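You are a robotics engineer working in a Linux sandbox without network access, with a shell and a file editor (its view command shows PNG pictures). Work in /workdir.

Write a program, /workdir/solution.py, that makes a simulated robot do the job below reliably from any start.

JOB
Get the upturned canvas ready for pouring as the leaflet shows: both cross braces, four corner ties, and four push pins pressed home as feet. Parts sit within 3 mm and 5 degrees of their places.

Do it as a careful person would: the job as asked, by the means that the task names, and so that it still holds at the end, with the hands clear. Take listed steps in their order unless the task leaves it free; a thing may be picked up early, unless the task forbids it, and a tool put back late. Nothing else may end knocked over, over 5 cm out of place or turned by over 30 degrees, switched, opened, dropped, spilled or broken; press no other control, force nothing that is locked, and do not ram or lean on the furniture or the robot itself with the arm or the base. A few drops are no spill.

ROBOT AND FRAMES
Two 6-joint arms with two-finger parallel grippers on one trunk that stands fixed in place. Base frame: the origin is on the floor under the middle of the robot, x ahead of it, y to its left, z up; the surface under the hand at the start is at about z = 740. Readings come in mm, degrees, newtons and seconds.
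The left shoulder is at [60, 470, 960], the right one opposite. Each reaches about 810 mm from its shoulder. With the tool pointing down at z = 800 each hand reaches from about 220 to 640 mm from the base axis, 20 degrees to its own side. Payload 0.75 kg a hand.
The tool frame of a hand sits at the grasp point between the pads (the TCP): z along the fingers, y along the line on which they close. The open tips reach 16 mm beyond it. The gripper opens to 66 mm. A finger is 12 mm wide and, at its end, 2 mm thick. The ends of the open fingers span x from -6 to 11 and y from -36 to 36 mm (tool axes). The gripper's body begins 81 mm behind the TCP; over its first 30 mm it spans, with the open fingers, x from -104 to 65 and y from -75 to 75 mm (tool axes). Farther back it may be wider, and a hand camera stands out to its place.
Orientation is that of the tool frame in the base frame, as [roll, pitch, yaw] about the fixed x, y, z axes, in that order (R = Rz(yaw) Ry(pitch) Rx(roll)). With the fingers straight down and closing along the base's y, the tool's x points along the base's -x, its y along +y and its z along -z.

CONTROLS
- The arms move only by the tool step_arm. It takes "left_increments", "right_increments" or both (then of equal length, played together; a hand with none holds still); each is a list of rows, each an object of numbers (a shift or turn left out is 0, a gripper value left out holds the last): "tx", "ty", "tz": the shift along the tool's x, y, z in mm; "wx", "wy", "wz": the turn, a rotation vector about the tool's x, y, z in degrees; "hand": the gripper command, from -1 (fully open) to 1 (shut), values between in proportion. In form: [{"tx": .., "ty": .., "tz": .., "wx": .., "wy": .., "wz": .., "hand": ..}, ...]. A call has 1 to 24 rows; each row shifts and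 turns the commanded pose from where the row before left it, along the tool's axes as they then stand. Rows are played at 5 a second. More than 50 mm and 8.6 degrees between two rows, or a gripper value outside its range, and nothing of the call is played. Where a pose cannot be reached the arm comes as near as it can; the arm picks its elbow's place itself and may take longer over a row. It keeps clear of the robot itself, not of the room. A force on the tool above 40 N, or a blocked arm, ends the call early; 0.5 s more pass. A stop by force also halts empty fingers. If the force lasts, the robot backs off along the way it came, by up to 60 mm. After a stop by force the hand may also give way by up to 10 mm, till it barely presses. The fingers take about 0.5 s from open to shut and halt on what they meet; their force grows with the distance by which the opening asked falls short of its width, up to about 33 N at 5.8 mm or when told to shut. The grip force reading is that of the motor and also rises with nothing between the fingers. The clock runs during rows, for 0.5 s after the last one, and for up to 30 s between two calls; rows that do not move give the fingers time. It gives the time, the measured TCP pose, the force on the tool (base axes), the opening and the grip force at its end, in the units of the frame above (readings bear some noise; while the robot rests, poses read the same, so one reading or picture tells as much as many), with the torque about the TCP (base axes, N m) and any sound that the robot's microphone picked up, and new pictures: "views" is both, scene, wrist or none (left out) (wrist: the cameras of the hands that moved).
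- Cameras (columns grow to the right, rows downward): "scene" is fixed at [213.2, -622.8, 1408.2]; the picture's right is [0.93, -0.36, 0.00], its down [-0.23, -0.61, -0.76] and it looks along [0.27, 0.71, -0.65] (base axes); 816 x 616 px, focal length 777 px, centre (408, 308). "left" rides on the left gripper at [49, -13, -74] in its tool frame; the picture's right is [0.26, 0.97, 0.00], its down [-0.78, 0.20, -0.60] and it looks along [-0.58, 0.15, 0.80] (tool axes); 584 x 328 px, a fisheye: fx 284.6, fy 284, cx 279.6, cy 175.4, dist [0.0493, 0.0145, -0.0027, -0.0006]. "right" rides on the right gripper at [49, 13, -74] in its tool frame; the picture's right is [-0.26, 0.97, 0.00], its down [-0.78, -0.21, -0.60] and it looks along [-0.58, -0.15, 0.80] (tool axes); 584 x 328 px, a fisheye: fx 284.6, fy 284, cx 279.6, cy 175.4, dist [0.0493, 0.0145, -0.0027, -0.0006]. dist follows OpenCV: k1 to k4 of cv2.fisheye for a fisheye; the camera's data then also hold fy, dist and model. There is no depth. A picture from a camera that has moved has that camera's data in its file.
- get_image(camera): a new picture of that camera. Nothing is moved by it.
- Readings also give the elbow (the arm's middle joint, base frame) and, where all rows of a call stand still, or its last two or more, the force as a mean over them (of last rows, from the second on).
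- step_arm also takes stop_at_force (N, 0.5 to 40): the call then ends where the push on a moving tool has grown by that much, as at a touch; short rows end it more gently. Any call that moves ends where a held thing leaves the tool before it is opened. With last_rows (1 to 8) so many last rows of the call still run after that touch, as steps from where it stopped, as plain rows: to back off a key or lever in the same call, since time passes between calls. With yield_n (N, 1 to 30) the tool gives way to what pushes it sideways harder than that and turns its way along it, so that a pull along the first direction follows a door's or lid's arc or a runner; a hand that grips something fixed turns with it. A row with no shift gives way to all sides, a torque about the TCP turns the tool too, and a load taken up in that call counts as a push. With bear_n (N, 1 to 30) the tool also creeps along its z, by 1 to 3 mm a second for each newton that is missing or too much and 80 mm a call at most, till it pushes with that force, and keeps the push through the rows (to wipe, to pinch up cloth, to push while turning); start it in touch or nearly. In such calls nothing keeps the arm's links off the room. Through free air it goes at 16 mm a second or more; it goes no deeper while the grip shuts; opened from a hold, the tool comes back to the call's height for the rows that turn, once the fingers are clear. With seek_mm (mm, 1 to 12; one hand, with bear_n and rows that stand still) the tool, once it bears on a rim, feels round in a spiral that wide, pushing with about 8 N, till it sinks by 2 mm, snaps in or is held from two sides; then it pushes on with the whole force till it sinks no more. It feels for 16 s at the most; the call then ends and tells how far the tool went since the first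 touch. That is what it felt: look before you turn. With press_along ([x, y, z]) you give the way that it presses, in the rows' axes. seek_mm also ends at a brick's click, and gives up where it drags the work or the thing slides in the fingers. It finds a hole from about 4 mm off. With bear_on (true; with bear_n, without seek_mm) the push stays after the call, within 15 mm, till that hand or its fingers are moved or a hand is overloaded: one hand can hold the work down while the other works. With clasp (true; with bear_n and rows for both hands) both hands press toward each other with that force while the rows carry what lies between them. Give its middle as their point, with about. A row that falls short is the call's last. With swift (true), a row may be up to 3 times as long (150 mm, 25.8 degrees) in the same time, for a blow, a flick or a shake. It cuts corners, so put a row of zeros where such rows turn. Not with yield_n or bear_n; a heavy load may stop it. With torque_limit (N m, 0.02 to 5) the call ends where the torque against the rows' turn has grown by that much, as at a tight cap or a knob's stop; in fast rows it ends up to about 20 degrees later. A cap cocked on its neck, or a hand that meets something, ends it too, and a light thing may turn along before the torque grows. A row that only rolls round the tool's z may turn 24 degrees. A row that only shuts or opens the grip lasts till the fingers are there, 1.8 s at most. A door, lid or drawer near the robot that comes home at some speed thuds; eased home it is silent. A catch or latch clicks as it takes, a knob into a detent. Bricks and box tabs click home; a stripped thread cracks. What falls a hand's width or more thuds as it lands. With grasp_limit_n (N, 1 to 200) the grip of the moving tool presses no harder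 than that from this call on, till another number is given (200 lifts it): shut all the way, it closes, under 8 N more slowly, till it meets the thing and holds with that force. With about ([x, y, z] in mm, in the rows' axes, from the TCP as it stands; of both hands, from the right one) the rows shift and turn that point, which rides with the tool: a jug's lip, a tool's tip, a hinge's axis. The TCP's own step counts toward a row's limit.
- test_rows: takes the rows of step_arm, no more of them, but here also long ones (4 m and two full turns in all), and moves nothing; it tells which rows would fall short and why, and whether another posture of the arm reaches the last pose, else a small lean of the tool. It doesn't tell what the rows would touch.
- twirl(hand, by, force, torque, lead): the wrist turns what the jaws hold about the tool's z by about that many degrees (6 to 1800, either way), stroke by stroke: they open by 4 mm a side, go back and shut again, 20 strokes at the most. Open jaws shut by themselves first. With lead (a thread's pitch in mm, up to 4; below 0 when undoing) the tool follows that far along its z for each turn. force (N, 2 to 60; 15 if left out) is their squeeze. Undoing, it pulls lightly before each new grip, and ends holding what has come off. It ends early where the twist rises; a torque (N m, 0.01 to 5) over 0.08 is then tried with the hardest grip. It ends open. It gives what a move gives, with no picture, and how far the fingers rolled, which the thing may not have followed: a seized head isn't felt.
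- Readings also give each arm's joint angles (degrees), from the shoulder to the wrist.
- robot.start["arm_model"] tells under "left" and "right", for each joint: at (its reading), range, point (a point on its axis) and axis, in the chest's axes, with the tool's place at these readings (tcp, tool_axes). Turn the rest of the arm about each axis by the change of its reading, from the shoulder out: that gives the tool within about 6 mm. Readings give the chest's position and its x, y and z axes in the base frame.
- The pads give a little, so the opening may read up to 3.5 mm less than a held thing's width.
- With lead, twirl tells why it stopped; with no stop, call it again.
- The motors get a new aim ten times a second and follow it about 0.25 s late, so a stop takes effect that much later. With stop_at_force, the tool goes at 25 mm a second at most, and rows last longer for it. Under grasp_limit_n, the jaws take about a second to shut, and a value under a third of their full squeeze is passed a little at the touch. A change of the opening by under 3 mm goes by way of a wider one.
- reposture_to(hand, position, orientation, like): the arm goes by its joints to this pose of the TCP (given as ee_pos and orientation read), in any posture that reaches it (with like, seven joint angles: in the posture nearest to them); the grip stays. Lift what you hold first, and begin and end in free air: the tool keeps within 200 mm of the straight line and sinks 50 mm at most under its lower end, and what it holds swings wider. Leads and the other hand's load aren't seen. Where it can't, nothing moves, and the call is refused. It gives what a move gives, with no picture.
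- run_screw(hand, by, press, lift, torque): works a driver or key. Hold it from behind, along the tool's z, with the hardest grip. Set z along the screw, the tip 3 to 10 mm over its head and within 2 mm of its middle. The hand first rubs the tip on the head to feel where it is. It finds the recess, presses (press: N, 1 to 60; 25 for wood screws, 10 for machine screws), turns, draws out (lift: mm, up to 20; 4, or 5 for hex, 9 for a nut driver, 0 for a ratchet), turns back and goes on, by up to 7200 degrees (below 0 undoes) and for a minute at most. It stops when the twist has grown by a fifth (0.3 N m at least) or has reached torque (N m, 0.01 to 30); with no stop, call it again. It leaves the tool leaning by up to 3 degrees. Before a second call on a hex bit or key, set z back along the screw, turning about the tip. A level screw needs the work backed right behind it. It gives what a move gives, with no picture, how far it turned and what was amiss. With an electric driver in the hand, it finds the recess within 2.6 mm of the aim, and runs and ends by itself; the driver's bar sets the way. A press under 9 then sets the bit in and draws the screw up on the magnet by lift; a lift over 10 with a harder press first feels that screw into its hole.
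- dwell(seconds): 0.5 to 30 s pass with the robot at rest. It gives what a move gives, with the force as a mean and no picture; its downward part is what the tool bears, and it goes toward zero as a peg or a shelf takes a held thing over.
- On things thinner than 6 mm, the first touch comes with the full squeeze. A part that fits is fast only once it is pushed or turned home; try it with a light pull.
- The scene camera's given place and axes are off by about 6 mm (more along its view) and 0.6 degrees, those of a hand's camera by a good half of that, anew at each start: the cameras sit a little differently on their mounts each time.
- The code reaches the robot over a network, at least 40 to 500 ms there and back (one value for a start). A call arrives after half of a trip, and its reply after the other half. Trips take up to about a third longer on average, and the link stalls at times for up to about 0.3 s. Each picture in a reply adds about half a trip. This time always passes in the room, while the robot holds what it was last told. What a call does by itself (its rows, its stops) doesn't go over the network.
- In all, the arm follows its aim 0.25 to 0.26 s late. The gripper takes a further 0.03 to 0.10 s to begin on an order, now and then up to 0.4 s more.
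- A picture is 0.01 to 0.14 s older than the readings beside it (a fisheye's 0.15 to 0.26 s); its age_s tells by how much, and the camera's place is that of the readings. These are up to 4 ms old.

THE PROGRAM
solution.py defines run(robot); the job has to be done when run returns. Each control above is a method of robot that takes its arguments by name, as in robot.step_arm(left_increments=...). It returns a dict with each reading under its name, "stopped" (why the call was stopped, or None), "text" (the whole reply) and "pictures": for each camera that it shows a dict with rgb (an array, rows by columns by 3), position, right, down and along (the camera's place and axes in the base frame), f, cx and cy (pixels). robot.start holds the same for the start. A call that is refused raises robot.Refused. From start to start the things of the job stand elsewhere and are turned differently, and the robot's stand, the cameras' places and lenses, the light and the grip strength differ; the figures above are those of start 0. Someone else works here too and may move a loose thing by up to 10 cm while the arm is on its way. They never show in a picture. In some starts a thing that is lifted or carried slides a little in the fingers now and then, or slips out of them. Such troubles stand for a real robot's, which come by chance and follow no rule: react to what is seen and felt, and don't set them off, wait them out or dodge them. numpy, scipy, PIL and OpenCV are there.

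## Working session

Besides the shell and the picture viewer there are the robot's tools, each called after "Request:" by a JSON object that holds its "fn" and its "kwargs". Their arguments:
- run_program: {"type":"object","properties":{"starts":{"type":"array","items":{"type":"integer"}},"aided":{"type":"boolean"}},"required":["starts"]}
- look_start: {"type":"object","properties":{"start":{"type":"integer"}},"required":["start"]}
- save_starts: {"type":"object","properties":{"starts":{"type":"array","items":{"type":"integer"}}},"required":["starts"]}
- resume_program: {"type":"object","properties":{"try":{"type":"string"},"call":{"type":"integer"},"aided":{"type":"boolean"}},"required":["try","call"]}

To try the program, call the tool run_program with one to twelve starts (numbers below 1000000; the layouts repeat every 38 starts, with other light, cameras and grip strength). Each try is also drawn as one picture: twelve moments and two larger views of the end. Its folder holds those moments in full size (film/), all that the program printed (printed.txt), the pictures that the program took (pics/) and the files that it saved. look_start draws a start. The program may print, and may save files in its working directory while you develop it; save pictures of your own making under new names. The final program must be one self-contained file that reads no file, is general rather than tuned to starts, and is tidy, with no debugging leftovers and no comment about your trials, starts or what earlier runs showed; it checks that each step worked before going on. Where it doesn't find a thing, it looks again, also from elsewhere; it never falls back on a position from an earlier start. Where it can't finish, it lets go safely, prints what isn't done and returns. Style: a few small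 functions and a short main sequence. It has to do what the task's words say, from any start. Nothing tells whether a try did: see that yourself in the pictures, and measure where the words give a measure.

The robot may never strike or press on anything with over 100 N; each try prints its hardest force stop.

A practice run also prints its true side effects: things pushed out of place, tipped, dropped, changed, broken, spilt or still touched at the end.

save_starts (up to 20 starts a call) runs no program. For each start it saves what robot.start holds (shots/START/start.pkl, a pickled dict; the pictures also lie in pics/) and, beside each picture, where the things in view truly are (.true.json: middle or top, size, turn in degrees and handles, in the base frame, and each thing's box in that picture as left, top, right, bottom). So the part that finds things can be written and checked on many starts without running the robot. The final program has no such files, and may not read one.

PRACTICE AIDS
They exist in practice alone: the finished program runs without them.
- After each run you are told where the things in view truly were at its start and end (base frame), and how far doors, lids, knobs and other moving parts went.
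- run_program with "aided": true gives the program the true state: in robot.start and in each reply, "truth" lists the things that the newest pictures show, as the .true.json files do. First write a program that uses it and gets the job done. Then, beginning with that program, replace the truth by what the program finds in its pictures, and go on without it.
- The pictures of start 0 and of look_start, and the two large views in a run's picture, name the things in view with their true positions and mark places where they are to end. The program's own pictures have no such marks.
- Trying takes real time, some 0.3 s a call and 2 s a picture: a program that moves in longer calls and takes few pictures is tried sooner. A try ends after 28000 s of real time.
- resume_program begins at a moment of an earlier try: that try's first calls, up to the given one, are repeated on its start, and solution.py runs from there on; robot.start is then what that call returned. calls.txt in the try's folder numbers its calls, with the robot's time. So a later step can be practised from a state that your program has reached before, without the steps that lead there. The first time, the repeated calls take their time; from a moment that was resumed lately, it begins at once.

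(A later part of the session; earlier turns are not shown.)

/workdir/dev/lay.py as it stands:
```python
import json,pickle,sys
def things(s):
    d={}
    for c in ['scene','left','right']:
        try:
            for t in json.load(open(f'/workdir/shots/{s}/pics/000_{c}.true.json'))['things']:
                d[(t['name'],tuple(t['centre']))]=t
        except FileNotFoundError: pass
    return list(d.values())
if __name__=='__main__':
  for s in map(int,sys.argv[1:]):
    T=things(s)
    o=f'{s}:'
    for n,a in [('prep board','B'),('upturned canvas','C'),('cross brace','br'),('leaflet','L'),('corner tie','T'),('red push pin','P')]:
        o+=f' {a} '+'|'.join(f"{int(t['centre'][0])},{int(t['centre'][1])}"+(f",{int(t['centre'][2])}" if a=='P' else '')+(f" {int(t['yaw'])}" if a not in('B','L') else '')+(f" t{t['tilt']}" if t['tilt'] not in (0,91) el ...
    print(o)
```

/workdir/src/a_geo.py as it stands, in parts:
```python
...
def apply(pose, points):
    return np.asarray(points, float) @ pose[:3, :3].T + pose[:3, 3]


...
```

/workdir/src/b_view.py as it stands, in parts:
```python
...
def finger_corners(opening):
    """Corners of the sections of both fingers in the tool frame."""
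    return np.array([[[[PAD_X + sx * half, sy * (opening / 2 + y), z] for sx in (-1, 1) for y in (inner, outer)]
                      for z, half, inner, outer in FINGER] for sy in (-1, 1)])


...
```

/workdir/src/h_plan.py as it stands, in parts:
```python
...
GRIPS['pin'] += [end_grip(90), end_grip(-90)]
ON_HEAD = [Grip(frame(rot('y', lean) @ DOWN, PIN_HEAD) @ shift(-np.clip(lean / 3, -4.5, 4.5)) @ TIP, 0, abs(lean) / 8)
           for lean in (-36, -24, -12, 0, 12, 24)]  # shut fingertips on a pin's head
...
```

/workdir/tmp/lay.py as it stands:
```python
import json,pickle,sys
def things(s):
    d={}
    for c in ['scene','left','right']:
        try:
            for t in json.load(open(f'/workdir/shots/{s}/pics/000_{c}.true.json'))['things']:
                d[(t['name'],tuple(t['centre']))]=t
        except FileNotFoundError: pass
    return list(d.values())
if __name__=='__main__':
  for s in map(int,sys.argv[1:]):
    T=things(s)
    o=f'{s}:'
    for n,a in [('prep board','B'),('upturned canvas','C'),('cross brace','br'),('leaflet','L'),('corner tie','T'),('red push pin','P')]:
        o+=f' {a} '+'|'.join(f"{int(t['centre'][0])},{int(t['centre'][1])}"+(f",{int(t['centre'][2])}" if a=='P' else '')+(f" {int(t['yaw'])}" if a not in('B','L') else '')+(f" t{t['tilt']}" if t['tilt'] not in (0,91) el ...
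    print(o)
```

```bash
cd /workdir && cat src/d_arm.py src/e_bench.py; cat build.sh s.sh; cat dev/t8.py
```

```text
# ---------------------------------------------------------------- one arm

# Expected size of an arm's errors: joint offsets, their sine and cosine parts, pose of its base, pose of its camera.
ERROR_SPREAD = np.array([1.2, 1.5, 1.5, 4, 4, 4] + [.4] * 12 + [15] * 3 + [.4] * 3 + [3] * 3 + [.35] * 3)
DEAD_BAND = np.array([.35, .8, .35, .15, .12, .4])  # how far a joint's command leads it before it moves
STIFFNESS = np.array([1.7, 4.4, 4.5, 1., 1.2, .18])  # N m per degree
WIDE, FINGERTIP = 66., (PAD_X, 0, TIP_Z)


class Trouble(Exception):
    """A step did not go as planned."""


class Arm:
    def __init__(self, robot, name):
        self.robot, self.name, self.side = robot, name, SIDES[name]
        self.errors = np.zeros(len(ERROR_SPREAD))
        self.grip, self.parked, self.snapped = -1., False, False
        self.balances = [white_balance(robot.start['pictures'][name]['rgb'])]
        self.read(robot.start)
        self.aim = self.q
        self.mount = inv(self.reading) @ camera_pose(robot.start['pictures'][name])

    def read(self, reply):
        axes = Rotation.from_euler('xyz', reply[self.name + '_orientation'], degrees=True).as_matrix()
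        self.reading = frame(axes, reply[self.name + '_ee_pos'])
        self.q = inverse(self.side, self.reading)
        self.snapped |= 'snap' in reply['text']
        self.opening, self.force = reply[self.name + '_width'], np.array(reply[self.name + '_contact_force'])

    def true(self, reading, errors=None):
        """Where the tool is at this reading."""
        e = self.errors if errors is None else errors
        q = inverse(self.side, reading)
        bent = q + e[:6] + e[6:12] * np.sin(np.radians(q)) + e[12:18] * np.cos(np.radians(q))
        return twist(e[18:24]) @ forward(self.side, bent) @ inv(forward(self.side, q)) @ reading

    def joints(self, pose):
        """The joint readings at which the tool is truly at this pose."""
        e = self.errors
        q = bent = inverse(self.side, inv(twist(e[18:24])) @ pose)
        for _ in range(3):
            q = bent - e[:6] - e[6:12] * np.sin(np.radians(q)) - e[12:18] * np.cos(np.radians(q))
        return np.r_[q[:5], (q[5] + 180) % 360 - 180]

    def camera(self, reading, errors):
        return self.true(reading, errors) @ self.mount @ twist(errors[24:])

    @property
    def pose(self):
        return self.true(self.reading)

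    def rows(self, waypoints, step, rest):
        poses, q = [forward(self.side, self.aim)], self.aim
        for goal in waypoints:
            for n in itertools.count(1):
                leg = [forward(self.side, at) for at in np.linspace(q, goal, n + 1)]
                moves = np.array([untwist(inv(a) @ b) for a, b in zip(leg, leg[1:])])
                if norm(moves[:, :3]).max() <= step and norm(moves[:, 3:]).max() <= 8:
                    break
            poses, q = poses + leg[1:], goal
        poses += poses[-1:] * rest
        return [dict(zip(('tx', 'ty', 'tz', 'wx', 'wy', 'wz'), untwist(inv(a) @ b).round(4).tolist()), hand=self.grip)
                for a, b in zip(poses, poses[1:])]

    def play(self, waypoints, step=25, rest=0, touching=False):
        """Aim the joints through these angles, in rows of at most step mm."""
        rows = self.rows(waypoints, step, rest)
        for first in range(0, len(rows), 24):
            try:
                reply = self.robot.step_arm(**{self.name + '_increments': rows[first:first + 24]})
            except self.robot.Refused as refusal:
                raise Trouble(str(refusal))
            self.read(reply)
            if reply['stopped']:
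                self.aim = self.q
                raise Trouble(reply['stopped'])
        self.aim = waypoints[-1] if len(waypoints) else self.aim
        if not touching:
            self.aim = self.q + np.clip(self.aim - self.q, -DEAD_BAND, DEAD_BAND)
        note(h=self.name, aim=self.aim, q=self.q, pose=self.pose, force=self.force)  # DBG

    def follow(self, waypoints, step=25, **options):
        """Go through these joint angles, with every joint's aim leading by its dead band."""
        moves = np.diff([self.q, *waypoints], axis=0)
        leads = .85 * DEAD_BAND * np.tanh(6 * moves / (norm(moves)[:, None] + 1))
        ahead = [q - .8 * move + lead if k == 0 else q + lead
                 for q, move, lead in zip(waypoints, moves, leads) if norm(move) > .05 for k in (0, 1)]
        self.play(ahead, step, **options)

    def move(self, pose, step=15, **options):
        self.follow([self.joints(pose)], step, **options)

    def jacobian(self, point):
        """How a point of the tool moves (x, y, z) and how the tool yaws, per degree of each joint."""
        pose, nudged = self.pose, [self.true(forward(self.side, self.q + d)) for d in np.eye(6) * .01]
        return np.array([self.miss(other, point, pose) for other in nudged]).T / .01

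    def miss(self, goal, point, pose=None):
        pose = self.pose if pose is None else pose
        return np.r_[apply(goal, point) - apply(pose, point), untwist(goal @ inv(pose))[5]]

    def steer(self, point, way):
        """The change of aim that moves a point by x, y, z and yaw: by the free-running wrist, and the shoulder to sink."""
        slopes, change = self.jacobian(point), np.zeros(6)
        change[[1, 3, 4, 5]] = np.linalg.solve(slopes[:, [1, 3, 4, 5]], way)
        if change[1] < 0 or way[2] >= 0:
            change[1], change[3:] = 0, np.linalg.solve(slopes[[0, 1, 3], 3:], np.delete(way, 2))
        return change / max(1, abs(change).max() / 4)

    def glide(self, goal, point=FINGERTIP, level=1., pace=2., gain=.6, tries=14):
        """Ease a point of the tool down to a pose, to within level of it sideways. Gives False if it is held up."""
        stalls, shoulder_joint = 0, np.eye(6)[1]
        for _ in range(tries):
            miss, before, lead = self.miss(goal, point), self.q[1], (self.aim - self.q)[1]
            note(glide=miss, force=self.force, lead=self.aim - self.q)  # DBG
            aside, height = norm(miss[:2]), -miss[2]
            if aside < level and height < 1:
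                return True
            sink = min(.7 * height, pace) * (height >= 1) * (.4 if aside > level + height / 3 else 1)
            change = self.steer(point, np.r_[gain * miss[:2], -sink, gain * miss[3]])
            slack = max(0, .6 * DEAD_BAND[1] - lead) if sink else min(0, .3 * DEAD_BAND[1] - lead)
            self.play([self.aim + change + slack * shoulder_joint], 5, touching=True)
            stalls = (stalls + 1) * (self.q[1] - before < .45 * change[1])
            if stalls > 1 and (self.aim - self.q)[1] > DEAD_BAND[1] + .3 and self.force[2] > 4:
                break
        return self.miss(goal, point)[2] > -1

    def shake(self, point, radius):
        """Rub a point of the tool round in a spiral, out and back in, yawing to and fro."""
        turns = np.linspace(0, 1, 25)[1:, None]
        ways = np.sin(np.pi * turns) * np.sin(2 * np.pi * (turns * [4, 4, 0, 5.5] + [0, .25, 0, 0])) * [radius, radius, 0, 1.4]
        eased = self.q + np.clip(self.aim - self.q, -1.7 * DEAD_BAND[1], 1.7 * DEAD_BAND[1])
        self.play([eased + self.steer(point, way) for way in ways], 45, touching=True)

    def press(self, point, force, way=np.zeros(4)):
        """Bear down harder on a point of the tool by this force, as it moves this way."""
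        torque = -np.degrees(self.jacobian(point)[2]) / 1000 * force
        self.play([self.aim + torque / STIFFNESS + self.steer(point, way)], 2.5, touching=True)

    def settle(self, goal, point=FINGERTIP, level=.5, height=1., turn=1., yaw=None, tries=20):
        """Bring a point of the tool to within level and height (mm) and turn (degrees) of a pose."""
        stuck = np.zeros(6)
        for k in range(tries):
            miss = apply(goal, point) - apply(self.pose, point)
            twisted = untwist(goal @ inv(self.pose))[3:]
            note(settle=k, miss=np.r_[miss, twisted], q=self.q, lead=self.aim - self.q, level=level)  # DBG
            leaning, turned = norm(twisted[:2]) > turn, abs(twisted[2]) > (yaw or turn)
            if norm(miss[:2]) < level and abs(miss[2]) < height and not leaning and not turned:
                return True
            need, slopes = self.joints(goal) - self.q, self.jacobian(point)[:3]
            if not leaning and norm(miss) < 4:
                need[3:] = 0, 0, twisted[2] / self.pose[2, 2] * turned
            if abs(miss[2]) < height / 2:
                need[:3] = np.insert(np.linalg.solve(slopes[:2, [0, 2]], (miss - slopes[:, 3:] @ need[3:])[:2]), 1, 0)
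            else:
                need[:3] = np.linalg.solve(slopes[:, :3], miss - slopes[:, 3:] @ need[3:])
            active = abs(need) > np.r_[.4 * level / norm(slopes.T[:3]), .15, .15, .05]
            way, before = np.sign(need) * active, self.q
            free_play = np.maximum(.75 * DEAD_BAND - way * (self.aim - self.q), 0)
            relax = .3 * (self.q - self.aim) * ~active
            self.play([self.aim + way * (free_play + .75 * abs(need) + .04 * stuck) + relax], step=4, touching=k > 0)
            stuck = np.minimum(stuck + 1, 3) * active * (way * (self.q - before) < .25 * abs(need))
        return False

    def fingers(self, opening):
        self.grip = float(np.clip(1 - 2 * opening / WIDE, -1, 1))
        self.play([], rest=3)

    def photo(self):
        picture = self.robot.get_image(camera=self.name)['pictures'][self.name]
        if len(self.balances) < 15:
            self.balances.append(white_balance(picture['rgb']))
        note(look=self.name, pose=self.pose, camera=self.camera(self.reading, self.errors), gains=np.median(self.balances, 0), opening=self.opening, reading=self.reading)  # DBG
        return View(picture, self.camera(self.reading, self.errors), np.median(self.balances, 0))

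    def look(self, margin=6):
        return self.photo().past_fingers(self.pose, self.opening, margin)


# ---------------------------------------------------------------- what stands where, and moving clear of it

GRID, GRID_CENTRE, GRID_HALF = 2., shift(460, 60, 0), (320, 520)  # maps of the bench: step, middle and extent
BOARD_HALF, HOLDER, HOLDER_HALF = (135, 265, 3), shift(0, 244, 8.5), (100, 18, 5.5)
LEAFLET_HALF, LEAFLET_SLOPE = (152, 210, 1), 61.
BODY_FRONT, BODY_TOP = 178., 832.  # the robot keeps its hands out of this corner
CLEAR_SIGHT = unit(np.array([0, -.3, 1]))  # where a hand's camera looks past the fingers, in its own axes


def box_corners(pose, half):
    return apply(pose, np.array(list(itertools.product((-1, 1), repeat=3))) * half)


def box_skin(pose, half, step):
    """Points all over the faces of a box."""
    spans = [np.linspace(-h, h, 2 + int(2 * h / step)) for h in half]
    faces = [np.meshgrid(*[span[[0, -1]] if i == k else span for i, span in enumerate(spans)]) for k in range(3)]
    return apply(pose, np.vstack([np.reshape(face, (3, -1)).T for face in faces]))


@functools.lru_cache
def hand_points(opening):
    """Points on the fingers, the two camera housings, the body and the wrist, in the tool frame."""
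    points = []
    for finger in finger_corners(opening):
        for low, high, n in zip(finger, finger[1:], (16, 2, 2, 3)):
            sections = np.linspace(low, high, n)
            points.append(np.linspace(sections[:, [0, 1, 0, 2]], sections[:, [2, 3, 1, 3]], 5).reshape(-1, 3))
    blocks = [((54, 0, -86), (11, 26, 11)), ((-79, 0, -119), (27, 24, 21)), ((0, 0, -91), (33, 75, 13)),
              ((0, 0, -170), (35, 35, 65))]
    return np.vstack(points + [box_skin(shift(*middle), half, 15) for middle, half in blocks])


def cells(points):
    """Rows and columns of points in the maps."""
    at = np.clip(points[..., :2] - GRID_CENTRE[:2, 3] + GRID_HALF, 0, np.multiply(2, GRID_HALF)) / GRID + .5
    return at[..., 1].astype(int), at[..., 0].astype(int)


def cell_place(col, row):
    return np.array([col, row]) * GRID - GRID_HALF + GRID_CENTRE[:2, 3]


@dataclass(eq=False)
class Part:
    kind: str
    pose: np.ndarray
    studied: bool = False

    def box(self, grow=0):
        return self.pose, np.add(HALF_SIZE[self.kind], grow)


class Bench:
    """The arms, and all that is known of the things on the table."""

    def __init__(self, robot):
        self.arms = [Arm(robot, name) for name in SIDES]
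        self.canvas = self.board = self.leaflet = None
        self.cloth = np.full(np.add(cells(np.full(2, 1e4)), 1), TABLE, 'f4')
        self.loose, self.fitted, self.failed_grips, self.troubles = [], [], [], []
        self.surveyed, self.unchecked = False, None
        self.redraw()

    def variation(self):
        """0, 1 or -1: changes with every trouble, so that things are looked for from other angles."""
        return (0, 1, -1)[len(self.troubles) % 3]

    def fitted_parts(self):
        return [Part(slot.kind, self.canvas @ slot.pose) for slot in self.fitted]

    def boxes(self, but):
        boxes = [part.box() for part in self.loose + self.fitted_parts() if part is not but]
        if self.canvas is not None:
            for side in (self.canvas @ frame(rot('z', turn)) for turn in range(0, 360, 90)):
                boxes.append((side @ shift(HOLE, 0, -1), (CANVAS_HALF - HOLE, CANVAS_HALF, 1)))
                boxes += [(side @ shift(HOLE, y, 4), (3, 3, 4)) for y in (-PEG, PEG)]
        if self.board is not None:
            boxes += [(self.board, BOARD_HALF), (self.board @ HOLDER, HOLDER_HALF)]
        return boxes + ([] if self.leaflet is None else [(self.leaflet, LEAFLET_HALF)])

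    def redraw(self, but=None):
        """Map the heights of everything but one part, as they are and widened by several margins."""
        heights = self.cloth.copy()
        for box in self.boxes(but):
            points = box_skin(*box, 1.4)
            np.maximum.at(heights, cells(points), points[:, 2].astype('f4'))
        self.heights = {margin: cv2.dilate(heights, disc(margin / GRID)) for margin in (0, 2, 6, 14)}

    def headroom(self, points, margin):
        return (points[:, 2] - self.heights[margin][cells(points)]).min()


def strain(arm, pose, opening=WIDE):
    """How awkward a pose is for an arm: 0 is easy, infinite is out of reach or too near the robot's own body."""
    q = arm.joints(pose)
    spare = np.array([q[2] - 38, q[4] - 16, 120 - q[4], 2 * (69.5 - q[1]), 135 - abs(q[3]), 3 * (170 - abs(q[5])), 22])
    if spare.min() >= 0 and pose[0, 3] < BODY_FRONT + 220:
        hand = apply(forward(arm.side, q), hand_points(opening))
        spare[-1] = 3 * np.maximum(hand[:, 0] - BODY_FRONT, hand[:, 2] - BODY_TOP).min()
    return np.inf if spare.min() < 0 else (np.maximum(1 - spare / 22, 0) ** 2).sum() * 6


def travel(bench, arm, goal, load=np.zeros((0, 3)), **options):
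    """Go up, across and down to a pose, as low as is clear. The other arm first gets out of the way."""
    for other in bench.arms:
        if other is not arm:
            park(bench, other)
    arm.parked = False
    cross(bench, arm, goal, load, **options)


def cross(bench, arm, goal, load=np.zeros((0, 3)), **options):
    body = np.vstack([hand_points(round(arm.opening)), hand_points(round(WIDE * (1 - arm.grip) / 2)), load])
    for level in np.arange(TABLE + 32, TABLE + 200, 8):
        ends = [arm.joints(shift(z=max(0, level - apply(pose, body)[:, 2].min())) @ pose) for pose in (arm.pose, goal)]
        way = np.linspace(*ends, 2 + int(np.abs((ends[1] - ends[0]) * [1, 1, 1, .4, .4, .2]).max()))
        if all(bench.headroom(apply(arm.true(forward(arm.side, q)), body), 14) > 10 for q in way):
            break
    dbg('cross', arm.name, level, ends[1])
    arm.follow([*ends, arm.joints(goal)], 30 if len(load) else 42, **options)


def park(bench, arm):
    if not arm.parked:
        cross(bench, arm, frame(rot('z', -25 * arm.side) @ DOWN, (270, 390 * arm.side, 960)))
        arm.parked = True


def aimed(bench, arm, target, lean, sideways, roll, distance, floor=0.):
    """A pose that shows a target in the clear part of the picture, drawn back as far as reach and room ask."""
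    out = target - shoulder(arm.side)
    axes = rot('z', np.degrees(np.arctan2(out[1], out[0]))) @ rot('y', -lean) @ rot('x', sideways) @ DOWN @ rot('z', roll)
    pose = frame(axes, target - axes @ apply(arm.mount, distance * CLEAR_SIGHT))
    pose[2, 3] = max(pose[2, 3], floor)
    for _ in range(80):
        if bench.headroom(apply(pose, hand_points(WIDE)), 14) < 12:
            pose[2, 3] += 4
        elif arm.joints(pose)[2] < 45:
            pose[:2, 3] -= 5 * unit(out[:2])
    return pose


#!/bin/sh
# usage: build.sh dev/eN.py   (experiment)
cd /workdir && cat src/[a-y]_*.py dev/log.py "$@" > solution.py && python3 -m py_compile solution.py && wc -l solution.py
#!/bin/sh
# one-line summaries of runs
for d in /workdir/runs/$1*; do python3 - $d <<'P'
import sys,re
d=sys.argv[1];o=[];last=''
try:L=open(d+'/dbg.txt').read().split('\n')[:-1]
except Exception:L=[]
for l in L:
    w=l.split()
    if len(w)<3:continue
    if w[2]=='CHECK':
        m=re.search(r'TRUE \[(.*)\] t(\d+)',l);k=w[3][0].upper()
        if m:
            v=[float(x) for x in m.group(1).split()];t=int(m.group(2));t=min(t,180-t);e=sum(x*x for x in v)**.5
            o.append(k+(f'({e:.1f},{t})@{w[0]}' if e>1.8 or t>2 else ''))
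        else:o.append(k)
    elif w[2]=='TROUBLE':o.append(f'[{w[0]} '+' '.join(w[3:])[:70]+']')
    elif w[2]=='PLAN':o.append('.' if 'True' in l else ',')
    elif w[2]=='down' and last=='down':o.append('~')
    elif w[2]=='!!' and 'snap' not in l and 'left the tool' not in l:o.append('{'+l[:60]+'}')
    last=w[2]
print(d.split('/')[-1],*(L[-1].split()[:2] if L else ''),''.join(o))
P
done
from lib import *
import sys,time
b=rest(sys.argv[1],sys.argv[2],None)
kind=(sys.argv+['pin'])[3]
options=list(itertools.product(b.arms,GRIPS[kind]))
print(apply(b.leaflet,[[-152,-210,0],[-152,210,0]]),b.board[:2,3])
for part in [p for p in b.loose if p.kind==kind]:
    b.redraw(but=part);t=ways_to_take(b,part,options)
    print(part.pose[:3,3],part.pose[:3,2],{a.name:sorted((round(float(h.cost),1),int(h.grip.width)) for k,h in t.items() if k[0] is a)[:3] for a in b.arms})
```

```bash
cd /workdir && cat src/f_cal.py src/g_survey.py; cat dev/log.py
```

```text
# ---------------------------------------------------------------- calibrating the arms on the canvas

# Tool attitudes for calibration: lean away from the shoulder, lean sideways, roll, camera's distance.
CALIBRATION_VIEWS = [(0, 0, 0, 270), (20, 20, -50, 200), (25, 0, -110, 240), (40, -10, -155, 190), (15, -25, -40, 180),
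                     (10, 25, 30, 190), (25, -15, 80, 170), (40, 10, 150, 210), (15, 0, 0, 150)]


def solve_errors(arms, shots, canvas):
    """Fit the arms' errors and the canvas's place to the shots. Gives that place and the worst misfit."""
    def unpack(x):
        return flat(x[0], x[1], FRAME_TOP, x[2]), dict(zip(arms, x[3:].reshape(len(arms), -1) * ERROR_SPREAD))

    def misfits(x):
        place, errors = unpack(x)
        return np.concatenate([weight @ untwist(inv(seen) @ inv(arm.camera(reading, errors[arm])) @ place)
                               for arm, reading, seen, weight, _ in shots] + [x[3:]])

    first = np.concatenate([canvas[:2, 3], [yaw_of(canvas)]] + [arm.errors / ERROR_SPREAD for arm in arms])
    result = least_squares(misfits, first, max_nfev=4, x_scale=100.)
    canvas, errors = unpack(result.x)
    for arm in arms:
        arm.errors = errors[arm]
    return canvas, np.abs(result.fun).max()


def past_parts(view, parts):
    return view.without([box_corners(part.pose @ shift(x), np.array(HALF_SIZE[part.kind]) / [4, 1, 1])
                         for part in parts for x in np.linspace(-.75, .75, 4) * HALF_SIZE[part.kind][0]], 1)


def search_canvas(view, near, fitted=()):
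    """The canvas in a picture, close to a pose or else anywhere round it; None if it isn't there."""
    for span, yaws in ((48, (-5, 0, 5)), (160, range(-42, 43, 6))):
        fits = []
        for rough in [spot_canvas(view, near @ shift(z=dz), span, yaws) for dz in (0, -15, 15)]:
            bare = past_parts(view, [Part(slot.kind, rough @ slot.pose) for slot in fitted])
            fits.append(fit_canvas(bare, rough, [20] * 3 + [6] * 3, (20, 12, 12, 8, 6, 4, 3, 2, 2)))
        fit = max(fits, key=lambda fit: fit.matched)
        dbg('calshot', fit.matched, fit.share, untwist(fit.pose))
        if fit.matched > 180 and fit.share > .75:
            return fit
    return None


def calibrate(bench):
    """Look at the canvas from many sides, to place it and to learn the arms' errors. Gives the views."""
    canvas, shots, worst = shift(z=FRAME_TOP) @ GRID_CENTRE @ shift(-25, -60), [], np.inf
    for arm in bench.arms:
        arm.errors = 0 * arm.errors
    for arm, attitude in itertools.product(bench.arms, CALIBRATION_VIEWS + bench.variation() * np.array([0, 5, 12, 20])):
        pose = aimed(bench, arm, canvas[:3, 3], *attitude, floor=FRAME_TOP + 90)
        if strain(arm, pose) == np.inf:
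            dbg('skip', attitude, arm.joints(pose))
            continue
        travel(bench, arm, pose, rest=1)
        view = arm.look(margin=12)
        fit = search_canvas(view, canvas)
        if fit:
            noise = np.linalg.inv(fit.information) * 4 + np.diag(np.square([.4] * 3 + [.12] * 3))
            shots.append((arm, arm.reading, inv(view.camera) @ fit.pose, np.linalg.cholesky(np.linalg.inv(noise)).T, view))
            canvas, worst = solve_errors(bench.arms, shots, canvas)
    dbg('cal', untwist(canvas), worst, len(shots))
    if worst > 6 or min(sum(shot[0] is arm for shot in shots) for arm in bench.arms) < 5:
        raise Trouble('the canvas was not seen well enough')
    for arm, reading, _, _, view in shots:
        view.camera = arm.camera(reading, arm.errors)
    bench.canvas = canvas
    return [shot[-1] for shot in shots]


# ---------------------------------------------------------------- finding the things on the table

# Arm, spot in the board's frame, lean and roll of the tool.
SURVEY_VIEWS = [(1, (150, -40), 20, 30), (1, (80, -210), 10, 70), (1, (-70, -210), 0, 30), (1, (-140, -60), 0, -60),
                (0, (-140, 60), 0, 60), (0, (-110, 240), 0, -20), (0, (20, 220), 10, -70), (0, (150, 290), 15, 60),
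                (0, (150, 110), 20, -30), (0, (0, 60), 10, 0)]
FIGURE, FIGURE_HALF = shift(69, -127), (52, 52)  # the leaflet's brown view from above, from the middle of its foot


def board_green(view):
    return (view.red < -.03) & (view.red > -.13) & (abs(view.yellow) < .05)


def bar_brown(view):
    return (view.red > .1) & (view.red < .24) & (view.yellow > .04) & (view.yellow < view.red + .01)


def pin_red(view):
    return view.red - 1.2 * abs(view.yellow) > .16


def cloth_dye(view):
    return (view.light > 120) & ((view.yellow > np.maximum(.15, 1.9 * view.red)) | (view.yellow < -.1) | (view.red < -.18))


def fuse(views, layer, points):
    """The mean of a layer over the views, at points in rows and columns. Near and steep views count most."""
    total, weights = 0, 1e-7
    for view in views:
        toward = view.camera[:3, 3] - points
        seen = sample(np.dstack([layer(view) * view.clear, view.clear]), view.project(points))
        weight = (toward[..., 2] / norm(toward)) ** 6 / norm(toward)
        total, weights = total + seen[..., 0] * weight, weights + seen[..., 1] * weight
    return (total / weights).astype('f4')


def bench_map(views, layer, height):
    return fuse(views, layer, apply(shift(z=height) @ GRID_CENTRE, lattice(GRID_HALF, GRID)))


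def match_rectangle(image, half, yaws):
    """Score, cell and yaw of the best place for a filled rectangle with an empty border; 1 is a perfect match."""
    found = []
    for yaw in yaws:
        beyond = (abs(lattice([int(norm(half[:2]) / GRID + 4) * GRID] * 2, GRID) @ rot('z', yaw))[..., :2] - half[:2]).max(2)
        inside, border = (beyond < 0) & (beyond > -14), (beyond > 2) & (beyond < 9)
        kernel = inside / inside.sum() - .8 * border / border.sum()
        _, score, _, cell = cv2.minMaxLoc(cv2.filter2D(image, -1, kernel, borderType=cv2.BORDER_CONSTANT))
        found.append((score, cell, yaw))
    return max(found)


def erase(image, box):
    rows, cols = cells(box_corners(*box))
    cv2.fillConvexPoly(image, cv2.convexHull(np.c_[cols, rows].astype('i4')), 0)


def find_fixtures(bench, views):
    """Place the board and the leaflet."""
    green = bench_map(views, board_green, BOARD) - .5
    erase(green, (bench.canvas, (CANVAS_HALF, CANVAS_HALF, 1)))
    score, cell, yaw = match_rectangle(green + .5, BOARD_HALF, np.arange(-10, 10.1, .5))
    dbg('board', score, cell_place(*cell), yaw)
    if score > .45:
        bench.board = flat(*cell_place(*cell), BOARD - BOARD_HALF[2], yaw)
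    if bench.board is None:
        raise Trouble('the board cannot be found')
    strip, found = lattice((66, 260), GRID), []
    for ahead in range(130, 290, 3):
        foot = bench.board @ frame(rot('y', -LEAFLET_SLOPE), (ahead, 0, -BOARD_HALF[2]))
        brown = fuse(views[::2], lambda view: (view.red > .04) & (view.yellow > .04), apply(foot @ FIGURE, strip))
        score, (col, row), _ = match_rectangle(brown, FIGURE_HALF, [0])
        found.append((score - .02 * abs(strip[row, col, 0]), foot @ shift(LEAFLET_HALF[0], strip[row, col, 1])))
    score, pose = max(found, key=lambda item: item[0])
    dbg('leaflet', score, apply(pose, (-LEAFLET_HALF[0], 0, 0)))
    if score > .4:
        bench.leaflet = pose
    if bench.leaflet is None:
        raise Trouble('the leaflet cannot be found')
    bench.redraw()


def map_cloth(views):
    """The height of the cloths: how far up from the table all views show their dye."""
    filled = [cv2.morphologyEx(bench_map(views, cloth_dye, TABLE + z), cv2.MORPH_OPEN, disc(3)) > .7 for z in range(6, 50, 10)]
    filled[0] = cv2.dilate(filled[0].astype('u1'), disc(2)) > 0
    return (TABLE + 10 * np.cumprod(filled, 0).sum(0)).astype('f4')


def best_views(views, point, count):
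    def merit(view):
        toward = view.camera[:3, 3] - point
        return view.sees(point + lattice((15, 15), 15).reshape(-1, 3)).mean() ** 2 * toward[2] / norm(toward) ** 2

    return sorted(views, key=merit, reverse=True)[:count]


def lap_sign(views, pose):
    """How clearly the top of a brace is cut across near its middle."""
    points = apply(pose @ shift(z=HALF_SIZE['upper brace'][2]), lattice((45, 6), 1))
    steps = []
    for view in best_views(views, pose[:3, 3], 4):
        light = np.log(sample(view.light, view.project(points)).mean(0) + 1)
        step = abs(light[3:] - light[:-3])
        steps.append(step[29:59].max() - np.percentile(np.r_[step[:26], step[62:]], 70))
    dbg('lap', np.array(steps))
    return np.median(steps)


def find_bars(bench, views):
    """The loose braces and ties. They are looked for on the board first, then on top of other things."""
    bars, known = [], bench.fitted_parts()
    for height in (BOARD + 7, FRAME_TOP, FRAME_TOP + 11):
        brown = bench_map(views, bar_brown, height) - .3
        for kind, count in (('upper brace', 2), ('tie', 4)):
            for _ in range(count - sum(HALF_SIZE[part.kind] == HALF_SIZE[kind] for part in known + bars)):
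                for box in [(bench.board @ HOLDER, np.add(HOLDER_HALF, 2))] + [part.box(3) for part in known + bars]:
                    erase(brown, box)
                score, cell, yaw = match_rectangle(brown + .3, HALF_SIZE[kind], range(0, 180, 3))
                guess = flat(*cell_place(*cell), height - 2, yaw)
                fit = fit_bar(kind, best_views(views, guess[:3, 3], 4), guess, (5, 5, 6, .5, 6, 4), (14, 10, 7, 5, 3, 2))
                dbg('bar', kind, score, fit.share, fit.pose[:3, 3], fit.pose[2, :2], yaw)
                if score < (.45 if kind == 'tie' else .62) or fit.share < .45:
                    break
                bars.append(Part(kind, fit.pose))
        if sum(part.kind != 'pin' for part in known + bars) == 6:
            break
    laps = {part: lap_sign(views, part.pose) for part in bars if part.kind != 'tie' and not known}
    if laps and max(laps.values()) > (.1 if len(laps) == 1 else .04):
        max(laps, key=laps.get).kind = 'lower brace'
    return bars


def solve_pin(views, centre):
    """The best pin pose round a point, whichever way it lies, and how sure it is which end has the needle."""
    spread, edges = [6] * 3 + [30] * 3, functools.partial(pin_edges, YELLOWER)
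    guesses = [pin_pose(centre, 0, 0)] + [pin_pose(centre, azimuth, 90) for azimuth in range(0, 180, 30)]
    guesses += [pin_pose(centre, azimuth, 50) for azimuth in range(0, 360, 90)]
    best = max((fit_edges(views, edges, guess, spread, (18, 12, 8, 5, 3)) for guess in guesses), key=lambda fit: fit.share)
    ways = [fit_pin(views, best.pose @ frame(rot('x', turn)), spread, (5, 3)) for turn in (0, 180)]
    needles = [sum(needle_sign(view, fit.pose) for view in views) + 1.5 * fit.share for fit in ways]
    dbg('pin', ways[0].pose[:3, 3], ways[0].pose[:3, 2], np.array([f.share for f in ways]), ways[0].seen, np.array(needles))
    return ways[np.argmax(needles)], abs(needles[0] - needles[1])


def find_pins(bench, views):
    heights, masked = (749, 756, 765, 774), [past_leaflet(bench, view) for view in views]
    red = np.array([cv2.GaussianBlur(bench_map(masked, pin_red, z), (0, 0), 2) for z in heights])
    pins, known = [], [part for part in bench.fitted_parts() if part.kind == 'pin']
    for _ in range(8):
        for layer, pin in itertools.product(red, known + pins):
            erase(layer, pin.box(4))
        level, row, col = np.unravel_index(red.argmax(), red.shape)
        dbg('red', red.max(), cell_place(col, row), heights[level])
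        if red.max() < .35 or len(known + pins) == 4:
            break
        centre = np.r_[cell_place(col, row), heights[level]]
        fit, _ = solve_pin([past_canvas(bench, view, centre) for view in best_views(views, centre, 4)], centre)
        red[:, max(row - 3, 0):row + 4, max(col - 3, 0):col + 4] = 0
        if fit.matched > 60 and all(norm(fit.pose[:3, 3] - pin.pose[:3, 3]) > 12 for pin in known + pins):
            pins.append(Part('pin', fit.pose))
    return pins


def past_leaflet(bench, view):
    """A view without the leaflet, whose pictures look like parts."""
    tiles = lattice((105, 175), 70).reshape(-1, 3)
    return view.without([box_corners(bench.leaflet @ shift(*tile), (40, 35, 1)) for tile in tiles], 0)


def past_canvas(bench, view, point):
    """A view without the canvas, if that may hide something at this point beside it."""
    if abs(apply(inv(bench.canvas), point)[:2]).max() < CANVAS_HALF + 3 or point[2] > FRAME_TOP - 5:
        return view
    tiles = lattice((88, 88), 44).reshape(-1, 3)
    return view.without([box_corners(bench.canvas @ shift(*tile), (22, 22, 0)) for tile in tiles], 1)


def survey(bench, views=()):
    """Look over the whole bench and note what lies where."""
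    views = list(views)
    for index, spot, lean, roll in SURVEY_VIEWS:
        arm = bench.arms[index]
        pose = aimed(bench, arm, apply(bench.board, (*spot, 8)), lean, 12 * bench.variation(), roll + 35 * bench.variation(), 220)
        if strain(arm, pose) < np.inf:
            travel(bench, arm, pose, rest=1)
            views.append(arm.look())
    find_fixtures(bench, views)
    masked = [past_leaflet(bench, view) for view in views]
    bench.cloth = map_cloth(masked[-len(SURVEY_VIEWS):])
    bench.loose, bench.surveyed = find_bars(bench, masked) + find_pins(bench, views), True
    bench.redraw()




import pickle, builtins
np.set_printoptions(precision=2,suppress=True,linewidth=200)
class Log:
    def __init__(s,robot):
        global LOG
        LOG=s;s.txt=open('dbg.txt','w')
        s.r=robot;s.start=robot.start;s.Refused=robot.Refused;s.f=open('log.pkl','wb');s.n=0;s.t=0;s.truth=[];s.put('start',{},robot.start)
    def put(s,name,kw,r):
        if r.get('truth'):s.truth=r['truth']
        s.t=r.get('time_s',s.t);r=dict(r);r['pictures']={c:{k:v for k,v in p.items() if k!='rgb'} for c,p in (r.get('pictures') or {}).items()}
        pickle.dump(dict(n=s.n,name=name,kw=kw,r=r),s.f);s.f.flush()
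        x=[l for l in r['text'].split('\n') if l and not l.startswith(('left','right','chest','time','taken','stops so'))]
        if x:dbg('!!',x)
    def note(s,**kw):
        pickle.dump(dict(n=s.n,name='note',**kw),s.f);s.f.flush()
    def __getattr__(s,name):
        def f(**kw):
            r=getattr(s.r,name)(**kw);s.n+=1;s.put(name,kw,r);return r
        return f
LOG=None
def dbg(*a):
    if LOG: builtins.print(f'{LOG.n} {LOG.t:.0f}s',*[round(float(x),2) if isinstance(x,(float,np.floating)) else x for x in a],file=LOG.txt,flush=True)
def note(**kw):
    if LOG: LOG.note(**kw)
def checkpoint(name,arms,**kw):
    pickle.dump(dict(n=LOG.n,arms=[{k:v for k,v in a.__dict__.items() if k!='robot'} for a in arms],**kw),open(f'ck_{name}.pkl','wb'))
def restore(run,name,robot):
    import glob
    d=pickle.load(open(sorted(glob.glob(f'/workdir/runs/{run}/ck_{name}.pkl'))[-1],'rb'));arms=[]
    for x in d['arms']:
        a=Arm.__new__(Arm);a.__dict__.update(x);a.robot=robot;arms.append(a)
    if LOG:LOG.n=d['n']
    return arms,d
def truth(name=''):
    return [(t['centre'],t.get('yaw'),t.get('tilt')) for t in LOG.truth if name in t['name']]
def ckpt(name,bench,**kw):
    d=dict(bench.__dict__);d.pop('arms');d.pop('heights')
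    d['loose']=[dict(p.__dict__) for p in bench.loose];d['fitted']=[SLOTS.index(s) for s in bench.fitted];d['unchecked']=bench.unchecked and SLOTS.index(bench.unchecked)+1
    checkpoint(name,bench.arms,bench=d,**kw)
def rest(run,name,robot):
    arms,d=restore(run,name,robot);b=Bench.__new__(Bench);b.__dict__.update(d['bench']);b.arms=arms
    b.loose=[Part(**p) for p in b.loose];b.fitted=[SLOTS[i] for i in b.fitted];b.unchecked=getattr(b,'unchecked',None) and SLOTS[b.unchecked-1];b.redraw();return b
def true_frame(canvas,T):
    c=[t for t in T if 'canvas' in t['name']]
    if not c:return None
    c=c[0];y=yaw_of(canvas);return flat(*c['centre'][:2],764,(c['yaw']-y+45)%90-45+y)
def near_truth(bench,part):
    C=true_frame(bench.canvas,LOG.truth);T=[t for t in LOG.truth if part.kind.split()[-1] in t['name']]
    if C is None or not T:return ''
    p=apply(C@inv(bench.canvas)@part.pose,(0,0,-3.5*(part.kind=='pin')));t=min(T,key=lambda t:norm(p-t['centre'])+99*('brace' in part.kind and (t['tilt']>90)!=('upper' in part.kind)))
    return f"TRUE {(t['centre']-p).round(1)} t{t['tilt']}"
```

```bash
cd /workdir && sed -i 's/@ shift(-np.clip(lean \/ 3, -4.5, 4.5)) @ TIP/@ shift(np.clip(lean \/ 3, -4.5, 4.5)) @ TIP/' src/h_plan.py && ./build.sh && cd dev && python3 - <<'E'
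from lib import *
for g in ON_HEAD:
    c=apply(g.tool,finger_corners(0)[:,0].reshape(-1,3))
    print(c[np.argmin(c[:,2])].round(1), c.mean(0).round(1))
E
ls ../runs/024_start25/*.pkl | head -40
```

```text
1695 solution.py
[-0.   0.  14.5] [ 3.6  0.  17.1]
[ 0.   0.  14.5] [ 4.1  0.  16.3]
[-0.5  0.  14.4] [ 3.9  0.  15.3]
[ 4.5  0.  14.5] [ 0.   0.  14.5]
[ 0.5  0.  14.4] [-3.9  0.  15.3]
[ 0.   0.  14.5] [-4.1  0.  16.3]
../runs/024_start25/ck_0_0.pkl
../runs/024_start25/ck_0_59.pkl
../runs/024_start25/ck_1_113.pkl
../runs/024_start25/ck_1_120.pkl
../runs/024_start25/ck_2_166.pkl
../runs/024_start25/ck_2_172.pkl
../runs/024_start25/ck_2_197.pkl
../runs/024_start25/ck_3_225.pkl
../runs/024_start25/ck_3_231.pkl
../runs/024_start25/ck_4_272.pkl
../runs/024_start25/ck_4_278.pkl
../runs/024_start25/ck_5_310.pkl
../runs/024_start25/ck_5_315.pkl
../runs/024_start25/ck_5_338.pkl
../runs/024_start25/ck_6_374.pkl
../runs/024_start25/ck_6_378.pkl
../runs/024_start25/ck_6_385.pkl
../runs/024_start25/ck_6_402.pkl
../runs/024_start25/ck_6_429.pkl
../runs/024_start25/ck_6_434.pkl
../runs/024_start25/ck_7_472.pkl
../runs/024_start25/ck_7_479.pkl
../runs/024_start25/ck_7_485.pkl
../runs/024_start25/ck_7_506.pkl
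../runs/024_start25/ck_7_557.pkl
../runs/024_start25/ck_7_583.pkl
../runs/024_start25/ck_7_588.pkl
../runs/024_start25/ck_8_552.pkl
../runs/024_start25/ck_8_627.pkl
../runs/024_start25/ck_8_633.pkl
../runs/024_start25/ck_8_638.pkl
../runs/024_start25/ck_8_658.pkl
../runs/024_start25/ck_9_699.pkl
../runs/024_start25/ck_9_704.pkl
../runs/024_start25/ck_9_727.pkl
../runs/024_start25/ck_9_751.pkl
../runs/024_start25/ck_9_775.pkl
../runs/024_start25/ck_9_799.pkl
../runs/024_start25/ck_9_823.pkl
../runs/024_start25/ck_9_847.pkl
```

```bash
cd /workdir/dev && for c in 0_59 6_374 9_699; do python3 t8.py 024_start25 $c; done; python3 t8.py 024_start6 "6_3??"; cd ..; python3 tmp/lay.py 25 6 15 | head -60
```

```text
[[ 653.23 -283.12  740.  ]
 [ 645.9   136.82  740.  ]] [486. -42.]
[635.62  58.09 748.01] [-0.09  1.   -0.02] {'left': [(25.2, 29)], 'right': []}
[357.95 169.36 754.01] [-0.17  0.98 -0.  ] {'left': [(0.8, 18), (0.8, 18), (1.2, 18)], 'right': [(8.6, 18), (16.6, 18), (16.9, 18)]}
[365.   211.8  754.41] [ 0.98 -0.2   0.02] {'left': [(6.9, 29), (6.9, 29), (8.0, 18)], 'right': []}
[338.05 -48.05 747.39] [-0.15  0.99 -0.  ] {'left': [(4.4, 29), (5.4, 29), (12.3, 18)], 'right': [(4.0, 29), (4.0, 29), (12.0, 18)]}
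[[ 663.12 -286.46  740.  ]
 [ 659.46  133.52  740.  ]] [486. -44.]
[635.56  57.9  748.33] [-0.1   1.    0.01] {'left': [], 'right': []}
[358.05 168.86 754.18] [-0.14  0.99 -0.09] {'left': [(0.3, 18), (0.3, 18), (0.8, 18)], 'right': [(8.8, 18), (11.7, 18), (17.9, 18)]}
[365.2  212.05 754.5 ] [ 0.98 -0.18 -0.04] {'left': [(5.0, 18), (5.0, 18), (6.9, 18)], 'right': []}
[338.8  -48.21 748.04] [-0.16  0.99 -0.07] {'left': [(4.1, 29), (4.2, 29), (10.7, 18)], 'right': [(4.1, 29), (4.1, 29), (10.6, 18)]}
[[ 654.11 -282.54  740.  ]
 [ 650.44  137.44  740.  ]] [486. -42.]
[635.67  57.37 747.56] [-0.04  1.   -0.07] {'left': [], 'right': []}
[[ 611. -244.  740.]
 [ 611.  176.  740.]] [442.   0.]
[591.43  78.59 747.64] [-0.26 -0.97  0.01] {'left': [(21.1, 29), (21.9, 29)], 'right': []}
[688.26 275.43 746.98] [ 0.81  0.59 -0.  ] {'left': [(4.0, 29), (4.1, 29), (15.4, 18)], 'right': []}
[594.34 328.04 748.97] [-0.93  0.36  0.01] {'left': [(0.0, 18), (0.6, 18), (4.0, 29)], 'right': []}
[566.53 289.97 747.8 ] [-0.9   0.44 -0.01] {'left': [(1.0, 18), (2.3, 18), (4.0, 29)], 'right': []}
25: B 485,-48 C 485,-48 -90 br 485,98 -180|485,146 -180 t180 L  T 407,-246 -87|361,-259 86|511,-246 -89|596,-244 89 P 359,163,755 9|338,-55,749 6|636,50,749 7|362,211,755 -103
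6: B 435,2 C 408,0 88 br 435,148 -180|435,196 -180 t180 L 699,-26 T 303,-196 -113|409,-196 -92|461,-196 -89|513,-196 -94 P 674,277,749 -56|581,79,749 170|560,291,749 -117|588,329,749 -109
15: B 435,2 C 400,9 180 br 435,148 -180|434,196 -180 t180 L 693,2 T 357,-196 -87|409,-196 -92|461,-196 -89|313,-183 80 P 527,289,749 -54|559,225,755 -121|275,279,749 128
```

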